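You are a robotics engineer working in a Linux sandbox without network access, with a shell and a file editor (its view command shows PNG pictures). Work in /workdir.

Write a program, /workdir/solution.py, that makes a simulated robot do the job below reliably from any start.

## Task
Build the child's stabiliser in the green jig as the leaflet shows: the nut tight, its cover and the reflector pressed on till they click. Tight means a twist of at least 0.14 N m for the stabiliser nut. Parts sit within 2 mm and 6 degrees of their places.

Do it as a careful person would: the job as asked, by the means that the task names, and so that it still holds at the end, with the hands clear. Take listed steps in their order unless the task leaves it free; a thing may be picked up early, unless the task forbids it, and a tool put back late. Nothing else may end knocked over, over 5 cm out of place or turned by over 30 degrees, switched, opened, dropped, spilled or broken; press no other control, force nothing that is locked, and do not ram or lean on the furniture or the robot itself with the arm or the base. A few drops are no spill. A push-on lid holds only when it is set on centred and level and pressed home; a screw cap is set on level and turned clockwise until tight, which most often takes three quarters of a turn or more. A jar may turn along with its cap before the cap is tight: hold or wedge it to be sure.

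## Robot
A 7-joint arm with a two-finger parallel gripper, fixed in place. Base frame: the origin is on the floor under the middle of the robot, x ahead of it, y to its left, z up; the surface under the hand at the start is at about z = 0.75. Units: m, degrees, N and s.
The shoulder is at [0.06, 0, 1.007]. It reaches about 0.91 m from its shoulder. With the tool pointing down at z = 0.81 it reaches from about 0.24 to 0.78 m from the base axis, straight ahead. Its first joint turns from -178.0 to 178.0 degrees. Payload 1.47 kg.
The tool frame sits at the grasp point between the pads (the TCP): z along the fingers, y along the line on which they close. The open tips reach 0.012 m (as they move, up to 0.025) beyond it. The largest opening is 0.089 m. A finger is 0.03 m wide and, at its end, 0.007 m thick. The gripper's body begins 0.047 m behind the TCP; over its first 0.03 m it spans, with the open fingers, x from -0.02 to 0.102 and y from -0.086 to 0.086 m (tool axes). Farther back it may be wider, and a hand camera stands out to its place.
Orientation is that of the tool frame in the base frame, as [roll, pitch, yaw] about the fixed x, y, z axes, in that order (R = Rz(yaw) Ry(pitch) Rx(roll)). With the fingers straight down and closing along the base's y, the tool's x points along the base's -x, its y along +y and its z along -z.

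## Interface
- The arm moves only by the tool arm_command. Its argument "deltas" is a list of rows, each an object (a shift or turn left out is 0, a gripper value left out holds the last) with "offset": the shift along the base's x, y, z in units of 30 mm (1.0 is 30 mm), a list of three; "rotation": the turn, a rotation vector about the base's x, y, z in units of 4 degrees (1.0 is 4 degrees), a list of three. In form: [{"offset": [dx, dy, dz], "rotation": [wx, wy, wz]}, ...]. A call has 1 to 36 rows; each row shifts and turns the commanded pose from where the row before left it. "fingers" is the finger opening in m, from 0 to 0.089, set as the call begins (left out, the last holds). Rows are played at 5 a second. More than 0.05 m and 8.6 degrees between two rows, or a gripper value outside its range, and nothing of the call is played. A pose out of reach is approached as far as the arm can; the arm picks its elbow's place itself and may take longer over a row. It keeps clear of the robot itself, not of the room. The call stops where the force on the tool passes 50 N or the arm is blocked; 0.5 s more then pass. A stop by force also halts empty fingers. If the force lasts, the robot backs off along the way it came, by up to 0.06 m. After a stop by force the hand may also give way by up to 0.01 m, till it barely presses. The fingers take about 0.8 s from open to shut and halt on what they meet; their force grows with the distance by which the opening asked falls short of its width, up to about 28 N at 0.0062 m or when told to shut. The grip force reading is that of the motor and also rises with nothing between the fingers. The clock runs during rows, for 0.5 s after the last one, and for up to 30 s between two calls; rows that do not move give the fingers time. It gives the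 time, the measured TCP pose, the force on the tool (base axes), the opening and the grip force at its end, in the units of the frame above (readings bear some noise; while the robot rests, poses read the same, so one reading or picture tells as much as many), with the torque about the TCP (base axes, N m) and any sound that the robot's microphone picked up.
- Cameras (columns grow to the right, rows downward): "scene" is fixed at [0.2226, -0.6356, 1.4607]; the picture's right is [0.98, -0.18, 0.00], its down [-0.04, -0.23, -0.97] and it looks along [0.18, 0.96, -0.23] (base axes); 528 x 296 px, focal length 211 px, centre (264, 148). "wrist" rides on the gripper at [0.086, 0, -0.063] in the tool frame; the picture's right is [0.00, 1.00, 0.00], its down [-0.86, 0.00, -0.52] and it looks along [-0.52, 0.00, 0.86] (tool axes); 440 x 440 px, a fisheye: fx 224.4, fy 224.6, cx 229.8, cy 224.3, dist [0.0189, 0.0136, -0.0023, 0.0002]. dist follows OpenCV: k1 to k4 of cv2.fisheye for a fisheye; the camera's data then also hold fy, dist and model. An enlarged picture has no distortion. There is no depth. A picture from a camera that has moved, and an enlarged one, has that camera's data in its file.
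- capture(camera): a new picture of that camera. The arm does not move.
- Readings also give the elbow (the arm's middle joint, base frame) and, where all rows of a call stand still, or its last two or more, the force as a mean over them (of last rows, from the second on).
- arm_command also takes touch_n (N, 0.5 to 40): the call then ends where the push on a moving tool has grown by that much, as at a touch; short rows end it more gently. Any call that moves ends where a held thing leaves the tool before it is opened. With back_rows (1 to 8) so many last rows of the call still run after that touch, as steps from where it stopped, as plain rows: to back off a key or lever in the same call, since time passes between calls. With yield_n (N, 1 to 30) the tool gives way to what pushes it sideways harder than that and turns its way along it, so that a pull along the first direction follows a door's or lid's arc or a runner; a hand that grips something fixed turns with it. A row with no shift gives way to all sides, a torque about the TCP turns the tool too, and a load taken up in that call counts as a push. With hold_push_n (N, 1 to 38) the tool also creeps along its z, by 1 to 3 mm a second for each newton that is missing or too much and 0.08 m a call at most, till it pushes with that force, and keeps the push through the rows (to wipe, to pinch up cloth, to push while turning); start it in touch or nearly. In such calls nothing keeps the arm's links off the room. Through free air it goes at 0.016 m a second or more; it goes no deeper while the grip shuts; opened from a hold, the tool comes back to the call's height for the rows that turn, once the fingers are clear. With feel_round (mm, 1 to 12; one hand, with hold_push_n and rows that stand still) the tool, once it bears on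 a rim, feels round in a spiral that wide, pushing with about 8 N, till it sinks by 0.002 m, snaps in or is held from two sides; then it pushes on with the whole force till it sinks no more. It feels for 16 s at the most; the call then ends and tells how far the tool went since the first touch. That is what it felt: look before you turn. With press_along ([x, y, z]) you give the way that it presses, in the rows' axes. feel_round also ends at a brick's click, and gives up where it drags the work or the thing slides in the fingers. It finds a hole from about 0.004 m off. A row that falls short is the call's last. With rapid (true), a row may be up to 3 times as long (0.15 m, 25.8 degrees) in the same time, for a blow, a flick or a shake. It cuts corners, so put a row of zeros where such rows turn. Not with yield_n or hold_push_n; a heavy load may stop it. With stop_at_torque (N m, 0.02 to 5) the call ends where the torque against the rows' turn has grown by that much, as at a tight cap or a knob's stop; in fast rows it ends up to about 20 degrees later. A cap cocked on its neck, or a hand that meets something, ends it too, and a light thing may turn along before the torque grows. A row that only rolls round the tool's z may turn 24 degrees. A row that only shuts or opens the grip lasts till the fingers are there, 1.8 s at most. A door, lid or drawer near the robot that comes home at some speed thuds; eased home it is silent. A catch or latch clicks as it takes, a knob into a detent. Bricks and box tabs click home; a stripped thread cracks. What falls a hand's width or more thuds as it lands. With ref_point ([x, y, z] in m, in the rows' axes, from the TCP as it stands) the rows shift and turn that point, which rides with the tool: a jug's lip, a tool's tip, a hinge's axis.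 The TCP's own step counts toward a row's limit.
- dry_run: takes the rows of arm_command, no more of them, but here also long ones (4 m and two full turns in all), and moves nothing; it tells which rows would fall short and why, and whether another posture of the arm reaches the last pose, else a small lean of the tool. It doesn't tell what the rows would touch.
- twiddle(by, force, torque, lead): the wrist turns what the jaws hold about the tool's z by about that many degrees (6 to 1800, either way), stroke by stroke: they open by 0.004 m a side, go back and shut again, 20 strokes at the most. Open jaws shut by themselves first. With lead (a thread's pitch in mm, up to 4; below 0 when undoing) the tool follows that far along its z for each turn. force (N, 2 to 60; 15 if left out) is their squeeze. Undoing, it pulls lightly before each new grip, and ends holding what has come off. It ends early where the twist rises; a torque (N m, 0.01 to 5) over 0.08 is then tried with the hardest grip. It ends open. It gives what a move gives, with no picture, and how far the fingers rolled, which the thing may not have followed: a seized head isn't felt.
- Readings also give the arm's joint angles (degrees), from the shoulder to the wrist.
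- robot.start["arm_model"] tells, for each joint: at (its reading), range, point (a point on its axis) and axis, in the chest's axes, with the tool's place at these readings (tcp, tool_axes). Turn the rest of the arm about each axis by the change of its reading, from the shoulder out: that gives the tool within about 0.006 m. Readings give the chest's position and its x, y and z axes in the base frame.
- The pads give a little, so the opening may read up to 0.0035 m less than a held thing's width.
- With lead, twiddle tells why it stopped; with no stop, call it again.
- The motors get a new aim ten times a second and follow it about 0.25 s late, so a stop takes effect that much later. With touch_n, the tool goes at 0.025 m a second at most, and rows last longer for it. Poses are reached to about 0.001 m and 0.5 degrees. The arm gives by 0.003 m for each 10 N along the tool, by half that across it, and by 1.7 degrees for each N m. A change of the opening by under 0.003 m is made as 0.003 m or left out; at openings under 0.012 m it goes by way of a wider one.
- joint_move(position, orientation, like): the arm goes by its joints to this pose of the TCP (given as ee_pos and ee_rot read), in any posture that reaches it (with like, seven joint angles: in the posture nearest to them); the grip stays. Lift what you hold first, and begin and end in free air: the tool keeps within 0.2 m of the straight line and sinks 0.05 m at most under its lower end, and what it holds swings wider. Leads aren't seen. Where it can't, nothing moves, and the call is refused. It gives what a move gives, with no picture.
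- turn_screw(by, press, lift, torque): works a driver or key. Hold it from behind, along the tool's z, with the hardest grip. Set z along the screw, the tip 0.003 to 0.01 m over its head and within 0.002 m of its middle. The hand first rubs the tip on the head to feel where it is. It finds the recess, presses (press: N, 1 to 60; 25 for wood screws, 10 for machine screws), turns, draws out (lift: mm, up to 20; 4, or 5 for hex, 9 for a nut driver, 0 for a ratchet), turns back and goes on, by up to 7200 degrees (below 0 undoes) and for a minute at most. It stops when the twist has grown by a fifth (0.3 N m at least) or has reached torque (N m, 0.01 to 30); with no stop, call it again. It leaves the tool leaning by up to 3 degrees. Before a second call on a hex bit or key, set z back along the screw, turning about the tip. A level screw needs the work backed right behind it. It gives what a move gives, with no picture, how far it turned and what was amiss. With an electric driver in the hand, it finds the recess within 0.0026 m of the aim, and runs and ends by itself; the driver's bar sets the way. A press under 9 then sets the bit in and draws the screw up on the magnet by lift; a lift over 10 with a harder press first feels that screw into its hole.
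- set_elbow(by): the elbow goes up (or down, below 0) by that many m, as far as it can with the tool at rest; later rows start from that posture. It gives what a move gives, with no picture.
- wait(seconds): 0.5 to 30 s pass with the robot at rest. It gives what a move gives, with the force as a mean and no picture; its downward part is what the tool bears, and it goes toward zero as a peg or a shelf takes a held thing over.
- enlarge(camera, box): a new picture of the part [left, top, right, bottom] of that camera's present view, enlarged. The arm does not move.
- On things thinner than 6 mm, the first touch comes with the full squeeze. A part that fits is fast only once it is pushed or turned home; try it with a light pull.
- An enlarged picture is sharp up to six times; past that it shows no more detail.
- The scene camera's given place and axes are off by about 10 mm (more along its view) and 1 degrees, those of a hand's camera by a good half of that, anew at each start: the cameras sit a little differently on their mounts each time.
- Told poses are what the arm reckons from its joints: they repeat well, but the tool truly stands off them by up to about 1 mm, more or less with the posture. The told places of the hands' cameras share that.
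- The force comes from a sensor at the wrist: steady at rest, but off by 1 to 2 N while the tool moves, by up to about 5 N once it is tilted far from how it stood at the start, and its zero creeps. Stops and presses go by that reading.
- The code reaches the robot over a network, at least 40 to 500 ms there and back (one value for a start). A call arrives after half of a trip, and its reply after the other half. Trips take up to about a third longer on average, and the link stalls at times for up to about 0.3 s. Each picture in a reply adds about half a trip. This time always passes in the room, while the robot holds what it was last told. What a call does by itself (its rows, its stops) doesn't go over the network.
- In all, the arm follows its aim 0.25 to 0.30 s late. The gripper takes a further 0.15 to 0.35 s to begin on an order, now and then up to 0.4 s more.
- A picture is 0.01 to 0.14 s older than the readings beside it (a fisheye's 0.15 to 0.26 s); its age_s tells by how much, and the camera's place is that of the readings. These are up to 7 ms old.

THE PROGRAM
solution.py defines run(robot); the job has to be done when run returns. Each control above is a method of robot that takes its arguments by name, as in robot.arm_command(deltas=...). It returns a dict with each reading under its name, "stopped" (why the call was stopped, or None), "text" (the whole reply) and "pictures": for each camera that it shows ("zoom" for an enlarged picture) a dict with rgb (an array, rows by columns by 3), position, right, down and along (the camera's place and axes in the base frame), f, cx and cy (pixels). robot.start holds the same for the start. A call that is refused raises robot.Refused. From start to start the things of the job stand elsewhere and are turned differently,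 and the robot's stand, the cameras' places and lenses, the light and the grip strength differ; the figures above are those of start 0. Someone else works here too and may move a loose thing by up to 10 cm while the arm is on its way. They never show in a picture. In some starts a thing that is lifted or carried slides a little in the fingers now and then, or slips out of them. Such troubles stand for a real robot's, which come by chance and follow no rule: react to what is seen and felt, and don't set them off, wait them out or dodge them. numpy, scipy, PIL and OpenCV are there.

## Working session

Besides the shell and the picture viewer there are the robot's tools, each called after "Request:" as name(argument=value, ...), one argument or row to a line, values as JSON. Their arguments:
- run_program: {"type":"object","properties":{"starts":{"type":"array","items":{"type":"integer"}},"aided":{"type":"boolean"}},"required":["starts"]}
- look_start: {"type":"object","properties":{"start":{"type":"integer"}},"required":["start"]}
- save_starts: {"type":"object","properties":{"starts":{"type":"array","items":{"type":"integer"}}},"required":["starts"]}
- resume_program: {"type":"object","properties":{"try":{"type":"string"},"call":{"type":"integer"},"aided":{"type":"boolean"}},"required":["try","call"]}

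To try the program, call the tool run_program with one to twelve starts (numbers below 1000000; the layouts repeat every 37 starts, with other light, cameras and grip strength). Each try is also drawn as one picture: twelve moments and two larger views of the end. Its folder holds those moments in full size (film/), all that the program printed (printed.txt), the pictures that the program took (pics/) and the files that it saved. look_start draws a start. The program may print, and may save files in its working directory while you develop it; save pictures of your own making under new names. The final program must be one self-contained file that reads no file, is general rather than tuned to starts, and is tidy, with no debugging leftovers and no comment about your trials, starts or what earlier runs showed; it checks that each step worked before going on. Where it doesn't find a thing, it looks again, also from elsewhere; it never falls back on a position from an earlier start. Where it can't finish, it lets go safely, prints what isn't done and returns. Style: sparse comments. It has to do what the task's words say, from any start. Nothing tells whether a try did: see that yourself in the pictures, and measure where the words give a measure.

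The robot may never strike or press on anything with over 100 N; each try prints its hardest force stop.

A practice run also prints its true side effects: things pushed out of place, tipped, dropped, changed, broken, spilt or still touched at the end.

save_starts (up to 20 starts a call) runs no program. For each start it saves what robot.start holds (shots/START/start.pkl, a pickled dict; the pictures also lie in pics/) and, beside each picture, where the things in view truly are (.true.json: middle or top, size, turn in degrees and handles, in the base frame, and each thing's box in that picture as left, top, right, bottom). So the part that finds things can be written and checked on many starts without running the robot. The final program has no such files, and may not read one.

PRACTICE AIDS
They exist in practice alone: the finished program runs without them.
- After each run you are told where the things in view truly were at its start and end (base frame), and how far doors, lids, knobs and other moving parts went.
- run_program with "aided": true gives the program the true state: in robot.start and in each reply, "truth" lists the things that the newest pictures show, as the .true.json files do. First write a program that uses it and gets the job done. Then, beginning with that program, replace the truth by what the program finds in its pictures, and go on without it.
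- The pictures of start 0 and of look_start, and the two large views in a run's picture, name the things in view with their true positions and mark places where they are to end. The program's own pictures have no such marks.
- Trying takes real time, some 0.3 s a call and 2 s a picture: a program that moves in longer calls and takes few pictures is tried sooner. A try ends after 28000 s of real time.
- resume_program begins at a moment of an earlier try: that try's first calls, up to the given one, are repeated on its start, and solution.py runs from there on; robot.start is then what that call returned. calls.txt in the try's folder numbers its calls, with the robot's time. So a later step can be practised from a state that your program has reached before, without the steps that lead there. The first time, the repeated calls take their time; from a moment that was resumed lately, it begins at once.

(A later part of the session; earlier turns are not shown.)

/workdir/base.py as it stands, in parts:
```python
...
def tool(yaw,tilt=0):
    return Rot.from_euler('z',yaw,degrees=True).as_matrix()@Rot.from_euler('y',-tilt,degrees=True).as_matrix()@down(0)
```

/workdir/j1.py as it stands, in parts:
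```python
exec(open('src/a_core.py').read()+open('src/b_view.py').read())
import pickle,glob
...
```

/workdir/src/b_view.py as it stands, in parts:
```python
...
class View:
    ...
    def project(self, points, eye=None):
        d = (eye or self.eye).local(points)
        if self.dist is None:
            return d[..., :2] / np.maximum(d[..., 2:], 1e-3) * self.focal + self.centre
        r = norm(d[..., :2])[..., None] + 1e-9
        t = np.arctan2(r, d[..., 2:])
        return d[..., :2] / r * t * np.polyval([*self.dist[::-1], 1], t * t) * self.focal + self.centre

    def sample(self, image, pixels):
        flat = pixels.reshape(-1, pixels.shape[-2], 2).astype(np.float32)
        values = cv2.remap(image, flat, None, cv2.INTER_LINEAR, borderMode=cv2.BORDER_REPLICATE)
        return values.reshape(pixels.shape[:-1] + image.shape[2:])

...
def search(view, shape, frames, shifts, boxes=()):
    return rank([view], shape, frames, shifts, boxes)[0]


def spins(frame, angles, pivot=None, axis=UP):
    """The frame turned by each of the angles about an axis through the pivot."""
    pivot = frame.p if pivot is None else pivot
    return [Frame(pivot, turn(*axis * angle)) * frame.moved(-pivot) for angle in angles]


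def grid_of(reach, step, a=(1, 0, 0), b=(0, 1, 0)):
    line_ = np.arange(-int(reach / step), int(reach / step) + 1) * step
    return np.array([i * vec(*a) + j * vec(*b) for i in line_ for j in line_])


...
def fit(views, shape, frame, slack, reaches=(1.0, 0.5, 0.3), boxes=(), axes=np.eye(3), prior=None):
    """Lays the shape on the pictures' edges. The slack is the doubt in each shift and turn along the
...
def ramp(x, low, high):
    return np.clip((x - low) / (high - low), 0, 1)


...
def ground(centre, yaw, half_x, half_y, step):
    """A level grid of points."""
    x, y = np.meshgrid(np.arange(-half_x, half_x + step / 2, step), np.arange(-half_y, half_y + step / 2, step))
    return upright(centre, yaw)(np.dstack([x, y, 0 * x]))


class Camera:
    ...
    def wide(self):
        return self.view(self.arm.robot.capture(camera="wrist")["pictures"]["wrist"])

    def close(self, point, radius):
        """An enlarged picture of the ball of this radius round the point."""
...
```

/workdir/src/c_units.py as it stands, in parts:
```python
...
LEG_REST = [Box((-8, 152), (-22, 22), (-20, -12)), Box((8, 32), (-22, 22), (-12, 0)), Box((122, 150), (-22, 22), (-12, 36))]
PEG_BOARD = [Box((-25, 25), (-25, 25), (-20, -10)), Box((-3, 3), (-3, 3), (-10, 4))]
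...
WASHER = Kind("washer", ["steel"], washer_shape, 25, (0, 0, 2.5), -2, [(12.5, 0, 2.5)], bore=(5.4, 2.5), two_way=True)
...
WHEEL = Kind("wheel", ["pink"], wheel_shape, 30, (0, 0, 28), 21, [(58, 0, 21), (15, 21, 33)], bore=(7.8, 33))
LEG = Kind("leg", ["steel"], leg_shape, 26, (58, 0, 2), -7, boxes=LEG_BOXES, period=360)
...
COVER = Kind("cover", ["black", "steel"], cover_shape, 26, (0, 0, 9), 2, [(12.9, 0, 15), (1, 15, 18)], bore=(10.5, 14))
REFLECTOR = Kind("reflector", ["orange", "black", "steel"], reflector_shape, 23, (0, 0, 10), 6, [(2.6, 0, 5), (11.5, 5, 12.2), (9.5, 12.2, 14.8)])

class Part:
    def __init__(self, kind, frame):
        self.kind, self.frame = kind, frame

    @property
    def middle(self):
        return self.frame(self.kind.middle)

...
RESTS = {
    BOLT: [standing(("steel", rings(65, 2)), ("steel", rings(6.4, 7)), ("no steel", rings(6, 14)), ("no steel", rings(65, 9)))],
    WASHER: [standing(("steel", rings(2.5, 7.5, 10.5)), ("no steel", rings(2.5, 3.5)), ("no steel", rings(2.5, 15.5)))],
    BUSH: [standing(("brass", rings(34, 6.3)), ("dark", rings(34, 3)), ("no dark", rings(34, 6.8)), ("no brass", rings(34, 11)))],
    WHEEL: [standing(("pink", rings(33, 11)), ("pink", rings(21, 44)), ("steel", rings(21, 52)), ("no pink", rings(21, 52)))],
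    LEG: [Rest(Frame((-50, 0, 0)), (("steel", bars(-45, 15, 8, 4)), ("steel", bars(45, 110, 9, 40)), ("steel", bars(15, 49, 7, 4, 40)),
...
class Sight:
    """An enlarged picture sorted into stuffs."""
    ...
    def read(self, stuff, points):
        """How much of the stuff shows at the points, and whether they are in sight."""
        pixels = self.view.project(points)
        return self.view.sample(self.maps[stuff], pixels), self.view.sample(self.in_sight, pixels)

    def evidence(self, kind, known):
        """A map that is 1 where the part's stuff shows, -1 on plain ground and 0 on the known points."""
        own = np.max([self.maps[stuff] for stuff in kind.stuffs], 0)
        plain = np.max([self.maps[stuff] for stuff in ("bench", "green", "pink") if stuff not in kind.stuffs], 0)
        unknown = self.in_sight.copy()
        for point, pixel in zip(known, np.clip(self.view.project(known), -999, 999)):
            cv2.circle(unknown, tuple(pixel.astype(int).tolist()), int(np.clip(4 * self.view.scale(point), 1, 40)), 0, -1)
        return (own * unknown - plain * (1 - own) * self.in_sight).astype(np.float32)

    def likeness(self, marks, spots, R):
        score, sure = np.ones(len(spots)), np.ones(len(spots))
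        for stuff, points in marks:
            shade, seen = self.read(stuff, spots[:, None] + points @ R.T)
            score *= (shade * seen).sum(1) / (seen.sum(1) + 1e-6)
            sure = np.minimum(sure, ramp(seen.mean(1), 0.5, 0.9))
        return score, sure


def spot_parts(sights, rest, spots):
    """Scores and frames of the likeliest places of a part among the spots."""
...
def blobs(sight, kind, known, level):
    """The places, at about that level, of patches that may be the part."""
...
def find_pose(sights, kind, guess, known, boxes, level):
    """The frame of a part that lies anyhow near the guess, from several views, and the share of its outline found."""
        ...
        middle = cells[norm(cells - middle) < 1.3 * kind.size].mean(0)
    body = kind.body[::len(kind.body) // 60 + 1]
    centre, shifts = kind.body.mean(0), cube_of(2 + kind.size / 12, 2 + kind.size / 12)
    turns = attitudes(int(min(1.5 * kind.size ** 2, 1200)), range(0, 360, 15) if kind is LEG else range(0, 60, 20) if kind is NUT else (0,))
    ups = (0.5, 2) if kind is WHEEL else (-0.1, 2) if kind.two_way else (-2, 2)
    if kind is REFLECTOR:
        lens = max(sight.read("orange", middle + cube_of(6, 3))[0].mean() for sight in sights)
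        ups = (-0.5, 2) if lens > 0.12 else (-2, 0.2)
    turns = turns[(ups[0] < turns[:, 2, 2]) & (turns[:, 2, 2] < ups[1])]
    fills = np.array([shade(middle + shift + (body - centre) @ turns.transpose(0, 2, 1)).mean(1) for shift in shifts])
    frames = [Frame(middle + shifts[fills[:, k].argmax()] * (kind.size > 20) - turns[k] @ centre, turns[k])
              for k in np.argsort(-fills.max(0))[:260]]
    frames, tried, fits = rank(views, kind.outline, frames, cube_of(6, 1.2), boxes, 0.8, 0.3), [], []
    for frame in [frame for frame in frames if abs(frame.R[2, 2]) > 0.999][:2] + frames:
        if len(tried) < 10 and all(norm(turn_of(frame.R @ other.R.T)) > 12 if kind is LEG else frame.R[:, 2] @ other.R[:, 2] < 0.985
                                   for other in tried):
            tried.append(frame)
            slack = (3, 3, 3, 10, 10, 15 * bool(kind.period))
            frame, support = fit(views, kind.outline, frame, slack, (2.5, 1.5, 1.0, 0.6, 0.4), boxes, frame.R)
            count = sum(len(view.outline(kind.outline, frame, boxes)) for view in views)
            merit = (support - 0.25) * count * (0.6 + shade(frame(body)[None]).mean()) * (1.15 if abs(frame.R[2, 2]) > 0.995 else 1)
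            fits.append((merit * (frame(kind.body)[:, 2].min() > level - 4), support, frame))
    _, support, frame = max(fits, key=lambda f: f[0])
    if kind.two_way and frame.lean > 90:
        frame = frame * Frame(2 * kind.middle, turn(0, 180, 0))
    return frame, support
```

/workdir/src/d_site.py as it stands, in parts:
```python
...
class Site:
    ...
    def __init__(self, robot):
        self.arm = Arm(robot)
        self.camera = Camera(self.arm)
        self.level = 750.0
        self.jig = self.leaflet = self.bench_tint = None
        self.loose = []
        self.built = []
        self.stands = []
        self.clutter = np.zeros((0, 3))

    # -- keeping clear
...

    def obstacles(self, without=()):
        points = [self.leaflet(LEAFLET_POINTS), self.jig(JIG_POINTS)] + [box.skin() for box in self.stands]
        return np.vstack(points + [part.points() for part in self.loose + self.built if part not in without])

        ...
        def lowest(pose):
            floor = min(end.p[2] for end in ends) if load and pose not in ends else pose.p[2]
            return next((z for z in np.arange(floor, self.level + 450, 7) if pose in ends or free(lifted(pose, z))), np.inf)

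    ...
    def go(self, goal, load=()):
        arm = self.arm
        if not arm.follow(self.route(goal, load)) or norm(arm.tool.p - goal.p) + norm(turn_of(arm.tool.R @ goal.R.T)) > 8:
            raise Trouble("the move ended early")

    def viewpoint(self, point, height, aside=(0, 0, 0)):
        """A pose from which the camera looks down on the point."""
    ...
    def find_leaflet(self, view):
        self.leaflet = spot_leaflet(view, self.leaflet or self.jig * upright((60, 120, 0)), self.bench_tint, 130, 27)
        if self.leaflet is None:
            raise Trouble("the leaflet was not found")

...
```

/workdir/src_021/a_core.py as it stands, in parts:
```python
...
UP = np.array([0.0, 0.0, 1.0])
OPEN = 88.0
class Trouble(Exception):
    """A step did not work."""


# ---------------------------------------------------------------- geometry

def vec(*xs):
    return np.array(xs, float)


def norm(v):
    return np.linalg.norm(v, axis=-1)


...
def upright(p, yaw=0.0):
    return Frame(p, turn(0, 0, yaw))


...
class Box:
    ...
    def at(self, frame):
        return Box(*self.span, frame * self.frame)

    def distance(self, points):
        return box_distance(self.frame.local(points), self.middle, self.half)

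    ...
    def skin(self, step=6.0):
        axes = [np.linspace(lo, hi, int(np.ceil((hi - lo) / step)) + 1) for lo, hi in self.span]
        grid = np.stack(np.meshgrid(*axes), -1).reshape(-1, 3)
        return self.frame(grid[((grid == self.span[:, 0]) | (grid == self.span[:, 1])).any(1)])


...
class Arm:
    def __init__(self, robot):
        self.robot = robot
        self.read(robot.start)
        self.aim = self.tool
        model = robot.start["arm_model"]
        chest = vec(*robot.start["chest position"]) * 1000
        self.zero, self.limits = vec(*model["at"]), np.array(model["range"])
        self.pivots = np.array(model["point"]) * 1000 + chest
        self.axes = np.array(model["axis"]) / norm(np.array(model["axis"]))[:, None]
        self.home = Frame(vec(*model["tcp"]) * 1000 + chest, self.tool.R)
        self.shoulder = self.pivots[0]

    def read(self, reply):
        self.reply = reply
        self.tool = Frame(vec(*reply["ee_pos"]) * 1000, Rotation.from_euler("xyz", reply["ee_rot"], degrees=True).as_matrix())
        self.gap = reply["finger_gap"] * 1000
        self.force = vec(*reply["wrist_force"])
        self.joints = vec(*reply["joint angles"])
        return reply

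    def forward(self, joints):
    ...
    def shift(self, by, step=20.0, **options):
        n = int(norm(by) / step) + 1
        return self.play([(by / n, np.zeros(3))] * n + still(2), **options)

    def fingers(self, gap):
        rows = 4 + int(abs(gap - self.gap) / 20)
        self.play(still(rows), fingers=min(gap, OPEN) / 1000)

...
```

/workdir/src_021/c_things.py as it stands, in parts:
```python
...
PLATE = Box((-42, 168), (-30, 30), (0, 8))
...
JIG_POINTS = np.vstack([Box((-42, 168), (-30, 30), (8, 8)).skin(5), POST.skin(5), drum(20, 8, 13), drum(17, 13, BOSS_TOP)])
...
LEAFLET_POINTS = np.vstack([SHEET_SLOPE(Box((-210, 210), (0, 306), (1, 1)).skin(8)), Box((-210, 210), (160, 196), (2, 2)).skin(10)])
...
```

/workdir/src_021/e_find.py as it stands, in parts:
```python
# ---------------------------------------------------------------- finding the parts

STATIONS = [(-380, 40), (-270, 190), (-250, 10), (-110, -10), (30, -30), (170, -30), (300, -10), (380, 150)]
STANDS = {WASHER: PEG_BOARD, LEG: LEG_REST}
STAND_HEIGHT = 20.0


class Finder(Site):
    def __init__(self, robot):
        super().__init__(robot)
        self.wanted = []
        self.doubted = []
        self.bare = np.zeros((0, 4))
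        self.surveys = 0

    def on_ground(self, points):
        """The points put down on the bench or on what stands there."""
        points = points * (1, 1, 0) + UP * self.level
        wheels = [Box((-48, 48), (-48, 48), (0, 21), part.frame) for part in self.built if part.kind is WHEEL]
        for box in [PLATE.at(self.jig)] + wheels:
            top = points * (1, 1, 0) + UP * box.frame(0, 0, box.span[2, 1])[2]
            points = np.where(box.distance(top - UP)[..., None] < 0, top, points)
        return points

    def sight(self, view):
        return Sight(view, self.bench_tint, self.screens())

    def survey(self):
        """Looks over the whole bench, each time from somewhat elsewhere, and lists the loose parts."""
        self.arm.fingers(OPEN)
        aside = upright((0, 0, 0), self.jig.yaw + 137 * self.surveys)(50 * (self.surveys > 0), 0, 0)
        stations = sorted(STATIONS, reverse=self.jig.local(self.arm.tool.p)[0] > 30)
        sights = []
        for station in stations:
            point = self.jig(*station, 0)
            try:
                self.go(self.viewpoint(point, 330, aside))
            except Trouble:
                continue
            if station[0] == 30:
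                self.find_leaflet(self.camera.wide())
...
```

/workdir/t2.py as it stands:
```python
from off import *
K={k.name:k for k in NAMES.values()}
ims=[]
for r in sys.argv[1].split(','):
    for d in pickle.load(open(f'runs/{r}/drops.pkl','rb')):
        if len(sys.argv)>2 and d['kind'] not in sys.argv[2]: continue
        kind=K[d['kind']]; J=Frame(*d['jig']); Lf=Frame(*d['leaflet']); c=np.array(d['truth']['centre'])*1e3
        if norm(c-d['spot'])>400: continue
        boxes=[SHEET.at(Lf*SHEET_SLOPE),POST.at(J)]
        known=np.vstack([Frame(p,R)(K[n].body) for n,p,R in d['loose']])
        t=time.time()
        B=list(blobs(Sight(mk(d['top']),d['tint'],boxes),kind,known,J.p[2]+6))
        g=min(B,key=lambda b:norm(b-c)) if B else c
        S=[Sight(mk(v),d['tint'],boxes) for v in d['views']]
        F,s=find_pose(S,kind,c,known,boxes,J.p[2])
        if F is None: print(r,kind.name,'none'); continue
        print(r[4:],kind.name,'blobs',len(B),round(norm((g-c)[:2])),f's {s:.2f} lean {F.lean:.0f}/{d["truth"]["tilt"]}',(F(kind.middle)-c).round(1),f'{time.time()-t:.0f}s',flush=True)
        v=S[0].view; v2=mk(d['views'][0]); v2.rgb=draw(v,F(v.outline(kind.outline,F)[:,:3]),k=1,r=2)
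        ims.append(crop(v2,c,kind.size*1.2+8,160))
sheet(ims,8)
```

```bash
cd /workdir; python3 - <<'E'
p='src/c_units.py'; s=open(p).read()
s=s.replace('''    turns = turns[(ups[0] < turns[:, 2, 2]) & (turns[:, 2, 2] < ups[1])]
''','''    lowest = middle[2] + ((body - centre) @ turns[:, 2].T).min(0)
    turns = turns[(ups[0] < turns[:, 2, 2]) & (turns[:, 2, 2] < ups[1]) & (lowest > min(level - 9, lowest.max() - 3))]
''')
s=s.replace('''            frame, support = fit(views, kind.outline, frame, slack, (2.5, 1.5, 1.0, 0.6, 0.4), boxes, frame.R)
''','''            frame, support = max((fit(views, kind.outline, frame, slack, reaches, boxes, frame.R)
                                  for reaches in ((2.5, 1.5, 1.0, 0.6, 0.4), (0.8, 0.6, 0.5, 0.4))), key=lambda f: f[1])
''')
s=s.replace('(frame(kind.body)[:, 2].min() > level - 4)','ramp(frame(kind.body)[:, 2].min() - level, -9, -2)')
open(p,'w').write(s)
E
python3 t2.py 022_start0,022_start7 > /tmp/a.txt & python3 t2.py 022_start9,022_start13 > /tmp/b.txt; wait; cat /tmp/a.txt /tmp/b.txt | cut -d' ' -f1,2,6-
```

```text
start0 cover s 0.66 lean 177/180 [ 1.   0.9 -0.4] 15s
start0 reflector s 0.81 lean 180/180 [-0.  -0.1  1.2] 7s
start0 nut s 0.74 lean 1/180 [0.2 0.3 0.7] 9s
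start0 bush s 0.81 lean 89/90 [0.7 0.3 0.2] 8s
start0 bolt s 0.58 lean 94/94 [ 0.9 -0.2  0.2] 14s
start0 washer s 0.80 lean 1/180 [ 0.8  0.2 -0. ] 7s
start7 cover s 0.59 lean 2/0 [ 1.2 -0.7 -2.2] 14s
start7 reflector s 0.61 lean 9/0 [ 0.5 -0.6  0.1] 9s
start7 nut s 0.70 lean 1/180 [ 1.  -0.7  0.1] 9s
start7 bush s 0.80 lean 89/90 [ 0.8 -0.3  0.1] 8s
start7 bolt s 0.58 lean 94/94 [ 1.1 -0.4 -0.2] 16s
start9 cover s 0.66 lean 177/180 [-1.  -0.5 -0.9] 14s
start9 nut s 0.69 lean 2/180 [-1.8  0.1 -1.2] 9s
start9 bush s 0.74 lean 90/90 [-1.7  0.8 -0.3] 11s
start9 bolt s 0.63 lean 94/94 [-1.2 -0.5 -0.8] 15s
start9 washer s 0.72 lean 5/180 [-0.7  0.7 -1.2] 7s
start9 wheel s 0.47 lean 13/13 [-0.   1.1 -4.7] 10s
start13 cover s 0.57 lean 177/180 [ 1.4  0.4 -1. ] 15s
start13 reflector s 0.67 lean 179/180 [-0.2 -0.1  0.3] 8s
start13 nut s 0.67 lean 1/0 [ 0.6 -0.1 -0.1] 9s
start13 bush s 0.65 lean 90/90 [ 0.1  0.4 -0.1] 8s
start13 bolt s 0.39 lean 97/94 [ 0.3 -0.5 -2.6] 17s
start13 washer s 0.70 lean 32/148 [ 0.5 -0.7 -1.2] 7s
```

```bash
cd /workdir; python3 - <<'E'
p='src/c_units.py'; s=open(p).read()
s=s.replace('''    def __init__(self, kind, frame):
        self.kind, self.frame = kind, frame
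''','''    def __init__(self, kind, frame, fallen=False):
        self.kind, self.frame, self.fallen = kind, frame, fallen
''')
s=s.replace('reflector_shape, 23, (0, 0, 10), 6,','reflector_shape, 23, (0, 0, 9), 6,')
a=s.index('    def evidence('); b=s.index('    def likeness(')
s=s[:a]+'''    def beside(self, known, margin):
        """A map of what is in sight and not among the known points."""
        image = self.in_sight.copy()
        radii = np.clip(margin * self.view.focal[0] / norm(known - self.view.eye.p), 1, 40).astype(int).tolist()
        for pixel, radius in zip(np.clip(self.view.project(known), -999, 999).astype(int).tolist(), radii):
            cv2.circle(image, pixel, radius, 0, -1)
        return image

    def evidence(self, kind, known):
        """A map that is 1 where the part's stuff shows, -1 on plain ground and 0 on known things."""
        own = np.max([self.maps[stuff] for stuff in kind.stuffs], 0)
        plain = np.max([self.maps[stuff] for stuff in ("bench", "green", "pink") if stuff not in kind.stuffs], 0)
        return (own * self.beside(known, 4) - plain * (1 - own) * self.in_sight).astype(np.float32)

'''+s[b:]
open(p,'w').write(s)

p='src/d_site.py'; s=open(p).read()
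s=s.replace('''        self.clutter = np.zeros((0, 3))
''','''        self.clutter = self.bulk = np.zeros((0, 3))
''')
s=s.replace('''    def obstacles(self, without=()):
        points = [self.leaflet(LEAFLET_POINTS), self.jig(JIG_POINTS)] + [box.skin() for box in self.stands]
''','''    def obstacles(self, without=(), give=0.0):
        """Points on everything; the leaflet may be taken to give way by a shift."""
        points = [self.leaflet(LEAFLET_POINTS) + give, self.jig(JIG_POINTS), self.bulk] + [box.skin() for box in self.stands]
''')
open(p,'w').write(s)

open('src/e_find.py','w').write('''# ---------------------------------------------------------------- finding the parts

STATIONS = [(-380, 40), (-270, 190), (-250, 10), (-110, -10), (30, -30), (170, -30), (300, -10), (380, 150)]
STANDS = {WASHER: PEG_BOARD, LEG: LEG_REST}
STAND_HEIGHT = 20.0
BENCH_FRONT = -125.0


class Finder(Site):
    def __init__(self, robot):
        super().__init__(robot)
        self.last_seen = {}
        self.bare = np.zeros((0, 4))
        self.looks = 0

    def on_ground(self, points):
        """The points put down on the bench or on what stands there."""
        points = points * (1, 1, 0) + UP * self.level
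        wheels = [Box((-48, 48), (-48, 48), (0, 21), part.frame) for part in self.built if part.kind is WHEEL]
        for box in [PLATE.at(self.jig)] + wheels:
            top = points * (1, 1, 0) + UP * box.frame(0, 0, box.span[2, 1])[2]
            points = np.where(box.distance(top - UP)[..., None] < 0, top, points)
        return points

    def on_stand(self, part):
        return part.kind in STANDS and part.frame.lean < 8 and abs(part.frame.p[2] - self.level - STAND_HEIGHT) < 4 \\
            and PLATE.at(self.jig).distance(part.frame.p) > 25

    def note(self, part):
        self.loose.append(part)
        if self.on_stand(part):
            self.stands += [box.at(part.frame) for box in STANDS[part.kind]]

    def forget(self, part):
        self.loose.remove(part)
        self.last_seen[part.kind] = part.middle

    def known(self):
        """Points on the parts whose places are known, of the wheel only on its tyre."""
        return np.vstack([np.zeros((0, 3))] + [part.frame(part.kind.body[(part.kind is not WHEEL) | (norm(part.kind.body[:, :2]) > 50)])
                                               for part in self.loose + self.built])

    def sight(self, view):
        return Sight(view, self.bench_tint, self.screens())

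    def look_from(self, point, height, aside, radius):
        """A picture of the point from above and a shift aside, or None where the hand cannot get."""
        try:
            self.go(self.viewpoint(point, height, aside))
        except Trouble:
            return None
        return self.camera.close(point, radius)

    def look_round(self, point, radius):
        """Pictures of the point from three sides."""
        self.looks += 1
        asides = [upright((0, 0, 0), self.jig.yaw + 120 * k + 50 * self.looks)(70, 0, 0) for k in range(3)]
        return [view for view in (self.look_from(point, 160, aside, radius) for aside in asides) if view]

    def look_at(self, part, margin=9):
        return self.camera.close(part.middle, part.kind.size * 1.1 + margin)

    def survey(self, wanted):
        """Looks over the whole bench and lists the loose parts that stand as they are meant to."""
        self.arm.fingers(OPEN)
        views = []
        for station in sorted(STATIONS, reverse=self.jig.local(self.arm.tool.p)[0] > 30):
            views.append(self.look_from(self.jig(*station, 0), 330, np.zeros(3), 175))
            if station[0] == 30 and views[-1]:
                self.find_leaflet(self.camera.wide())
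        sights = [self.sight(view) for view in views if view]
        if len(sights) < 4:
            raise Trouble("too few views of the bench")
        self.loose = []
        for kind in dict.fromkeys(wanted):
            self.detect(sights, kind, wanted.count(kind))
        self.map_bench(sights)

    def detect(self, sights, kind, count):
        spots = ground(self.jig(0, 90, 0), self.jig.yaw, 540, 215, 3 if kind.size > 40 else 1.5)
        found = [(score * (1 if rest is RESTS[kind][0] else 0.8), frame)
                 for rest in RESTS[kind] for score, frame in spot_parts(sights, rest, self.on_ground(spots))]
        if kind in STANDS:
            found += spot_parts(sights, RESTS[kind][0], spots + UP * STAND_HEIGHT)
        for _, frame in sorted(found, key=lambda find: -find[0]):
            part = Part(kind, frame)
            alike = [other for other in self.loose + self.built if other.kind is kind]
            if count and all(norm((part.middle - other.middle)[:2]) > 20 for other in alike):
                self.note(part)
                count -= 1

    def map_bench(self, sights):
        """Notes how wide the bench is bare at each spot, and what else lies about; big things count as tall."""
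        step, self.bulk = 3.0, np.zeros((0, 3))
        known, spots = self.obstacles(), ground(self.jig(0, 90, 0), self.jig.yaw, 540, 215, step)

        def shows_bench(points):
            return np.max([np.prod(sight.read("bench", points), 0) for sight in sights], 0) > 0.5

        def apart(points, others):
            return cKDTree(others[:, :2]).query(points[..., :2])[0]

        bare = cv2.medianBlur(shows_bench(spots).astype(np.uint8), 3)
        under_parts = apart(spots, np.vstack([self.jig.p] + [part.points() for part in self.loose])) < 10
        self.bare = np.dstack([spots, cv2.distanceTransform(bare | under_parts, cv2.DIST_L2, 5) * step])[::3, ::3].reshape(-1, 4)
        clutter, bulk = [], [self.bulk]
        for sight in sights:
            strange = sight.view.sample(sight.beside(known, 10) * sight.maps["no bench"].astype(np.float32), sight.view.project(spots)) > 0.5
            strange &= self.jig.local(spots)[..., 1] > BENCH_FRONT + 30
            _, patches, stats, _ = cv2.connectedComponentsWithStats(cv2.morphologyEx(strange.astype(np.uint8), cv2.MORPH_OPEN, np.ones((4, 4))))
            clutter.append(((patches > 0) & (bare == 0))[::2, ::2])
            big = spots[::2, ::2][((patches > 0) & (stats[patches, 4] * step ** 2 > 2500))[::2, ::2]]
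            for height in (20, 50, 80) if len(big) else ():
                points = big + (sight.view.eye.p - big) * height / (sight.view.eye.p[2] - self.level)
                bulk.append(points[~shows_bench(points[None])[0]])
        self.clutter = spots[::2, ::2][np.any(clutter, 0)] + UP * 12
        self.bulk = np.unique(np.round(np.vstack(bulk) / 6), axis=0) * 6

    def free_spots(self, kind):
        """Bare spots well away from other things, the assembly and the bench's edge; the roomy and near ones first."""
        spots, local = self.bare[:, :3], self.jig.local(self.bare[:, :3])
        room = np.minimum(self.bare[:, 3], cKDTree(self.obstacles()[:, :2]).query(spots[:, :2])[0]) - min(kind.size, 45)
        away = norm((spots - self.arm.shoulder)[:, :2])
        cost = norm(spots - self.arm.tool.p) - 12 * np.minimum(room, 45) + 4 * np.maximum(-40 - local[:, 1], 0)
        cost[(room < 5) | (local[:, 1] < BENCH_FRONT + 50) | (norm(local[:, :2]) < 100 + kind.size) | (away < 330) | (away > 640)] = np.inf
        chosen = []
        while len(chosen) < 6 and np.isfinite(cost.min()):
            chosen.append(spots[cost.argmin()])
            cost[norm(spots - chosen[-1]) < 45] = np.inf
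        return chosen

    def seek(self, kind):
        """Looks for a part however it lies, first where it was last seen and then all over the bench."""
        self.arm.fingers(OPEN)
        near = self.last_seen.get(kind, self.jig.p) * (1, 1, 0) + UP * self.level
        stations = sorted((self.jig(*station, 0) for station in STATIONS), key=lambda station: norm(station - near))
        for places in ([near] * 3 + stations, [near] * 3 + stations[::-1]):
            tried = []
            for place in places:
                self.looks += 1
                view = self.look_from(place, 330, upright((0, 0, 0), 137 * self.looks)(70, 0, 0), 175)
                spots = blobs(self.sight(view), kind, self.known(), self.level + 8) if view else ()
                for spot in sorted(spots, key=lambda spot: norm(spot - near)):
                    if self.jig.local(spot)[1] > BENCH_FRONT - 10 and norm((spot - self.arm.shoulder)[:2]) < 900 \\
                            and norm(spot - near) < (160 if place is near else 1000) and all(norm(spot - other) > 20 for other in tried):
                        tried.append(spot)
                        part = self.locate(kind, self.on_ground(spot))
                        if part:
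                            self.note(part)
                            return part
        raise Lost(f"the {kind.name} is nowhere to be seen")

    def locate(self, kind, spot):
        sights = [self.sight(view) for view in self.look_round(spot + UP * 10, kind.size * 1.2 + 30)]
        if len(sights) < 2:
            return None
        frame, support = find_pose(sights, kind, spot, self.known(), self.screens(), self.level)
        return Part(kind, frame, fallen=True) if support > 0.35 else None

    def measure(self, part):
        """Takes a close look at a loose part, to find how it rests and where exactly; gives the picture."""
        kind, screens = part.kind, self.screens()
        self.go(self.viewpoint(part.middle + UP * 5, 170))
        view = self.look_at(part, 18)
        if part.fallen:
            if part.frame.lean < 10 and kind is not LEG and abs(part.frame.p[2] - self.on_ground(part.frame.p)[2]) < 3:
                part.frame = upright(self.on_ground(part.frame.p), part.frame.yaw)
            frame = search(view, kind.shape, [part.frame], grid_of(3, 0.3), screens)
            part.frame, _ = fit([view], kind.shape, frame, (2, 2, 0.3, 0, 0, 3 * bool(kind.period)), boxes=screens)
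            return view
        spots = ground(part.middle, 0, 16 + kind.size / 3, 16 + kind.size / 3, 1.0)
        spots = spots * (1, 1, 0) + UP * (self.level + STAND_HEIGHT) if self.on_stand(part) else self.on_ground(spots)
        sight, fits = self.sight(view), []
        for rest in RESTS[kind]:
            for score, frame in spot_parts([sight], rest, spots)[:1] + [(0, part.frame)] * (rest is RESTS[kind][0]):
                round_, turned = frame.lean < 1 and not kind.period, len(rest.headings) > 1 or frame.lean > 1
                angles = (0,) if round_ else np.arange(-9, 9.1, 1.0) if turned else range(0, 60, 4)
                frame = search(view, kind.shape, spins(frame, angles, frame(kind.middle)), grid_of(5, 0.3), screens)
                frame, support = fit([view], kind.shape, frame, (2, 2, 0.3, 0, 0, 0 if round_ else 3), boxes=screens)
                fits.append((support + score / 3 + 0.05 * (frame.lean < 1), support, frame))
        _, support, frame = max(fits, key=lambda f: f[0])
        if support < 0.55:
            self.forget(part)
            raise Trouble(f"the {kind.name} is not where it seemed to be")
        part.frame = frame
        return view


''')
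p='src/a_core.py'; s=open(p).read()
s=s.replace('''    """A step did not work."""
''','''    """A step did not work."""


class Lost(Exception):
    """The job cannot be finished."""
''')
s=s.replace('''        self.robot = robot
        self.read(''','''        self.robot, self.clicks = robot, 0
        self.read(''')
s=s.replace('''        self.joints = vec(*reply["joint angles"])
''','''        self.joints = vec(*reply["joint angles"])
        self.clicks += any(sound in str(reply.get("heard")) for sound in ("snap", "click"))
''')
open(p,'w').write(s)
E
cat p1.py
```

```text
from off import *
class Fake:
    def __init__(s,n): s.start=pickle.load(open(f'shots/{n}/start.pkl','rb'))
def site(run):
    L=load(run); s=Job(Fake(int(run.split('start')[1]))); s.jig=L['jig']; s.leaflet=L['leaflet']; s.loose=truth(L); s.level=750
    for p in s.loose:
        if p.frame.p[2]<748: p.frame=Frame(p.frame.p*(1,1,0)+UP*750,p.frame.R)
        s.stands+=[b.at(p.frame) for b in STANDS.get(p.kind,[])]
    return s
if __name__=='__main__':
  for run in RUNS:
    s=site(run); arm=s.arm; out=[]; t=time.time()
    for p in list(s.loose):
        k=p.kind; d=np.hypot(*p.frame.p[:2]); tag=f'{k.name[:4]}{d:.0f}'
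        try: v=s.viewpoint(p.middle+UP*5,170)
        except Trouble: out.append(tag+' NOVIEW'); continue
        arm.tool=v; pl=s.plan_pick(p)
        if pl is None: out.append(tag+' NOPLAN'+str(s.jig.local(p.frame.p).round())); continue
        arm.gap=pl[1]; goal=pl[0].moved(UP*(p.points()[:,2].max()-p.frame(k.grip)[2]+28))
        try: s.route(goal); tilt=tool_angles(goal)[1]; out+= [tag+f' t{tilt:.0f} room {pl[2]:.0f} xy{pl[0].local(p.frame(k.grip))[:2].round()}'] if abs(tilt)>1 or pl[2]<4 else []
        except Trouble: out.append(tag+f' NOROUTE {np.round(tool_angles(v))} {np.round(tool_angles(goal))} roll {arm.wrist_roll(v):.0f} {arm.wrist_roll(goal):.0f} room {s.clearance(goal,arm.gap,s.obstacles()):.1f}')
        arm.gap=88
    print(run[4:],' | '.join(out),round(time.time()-t))
```

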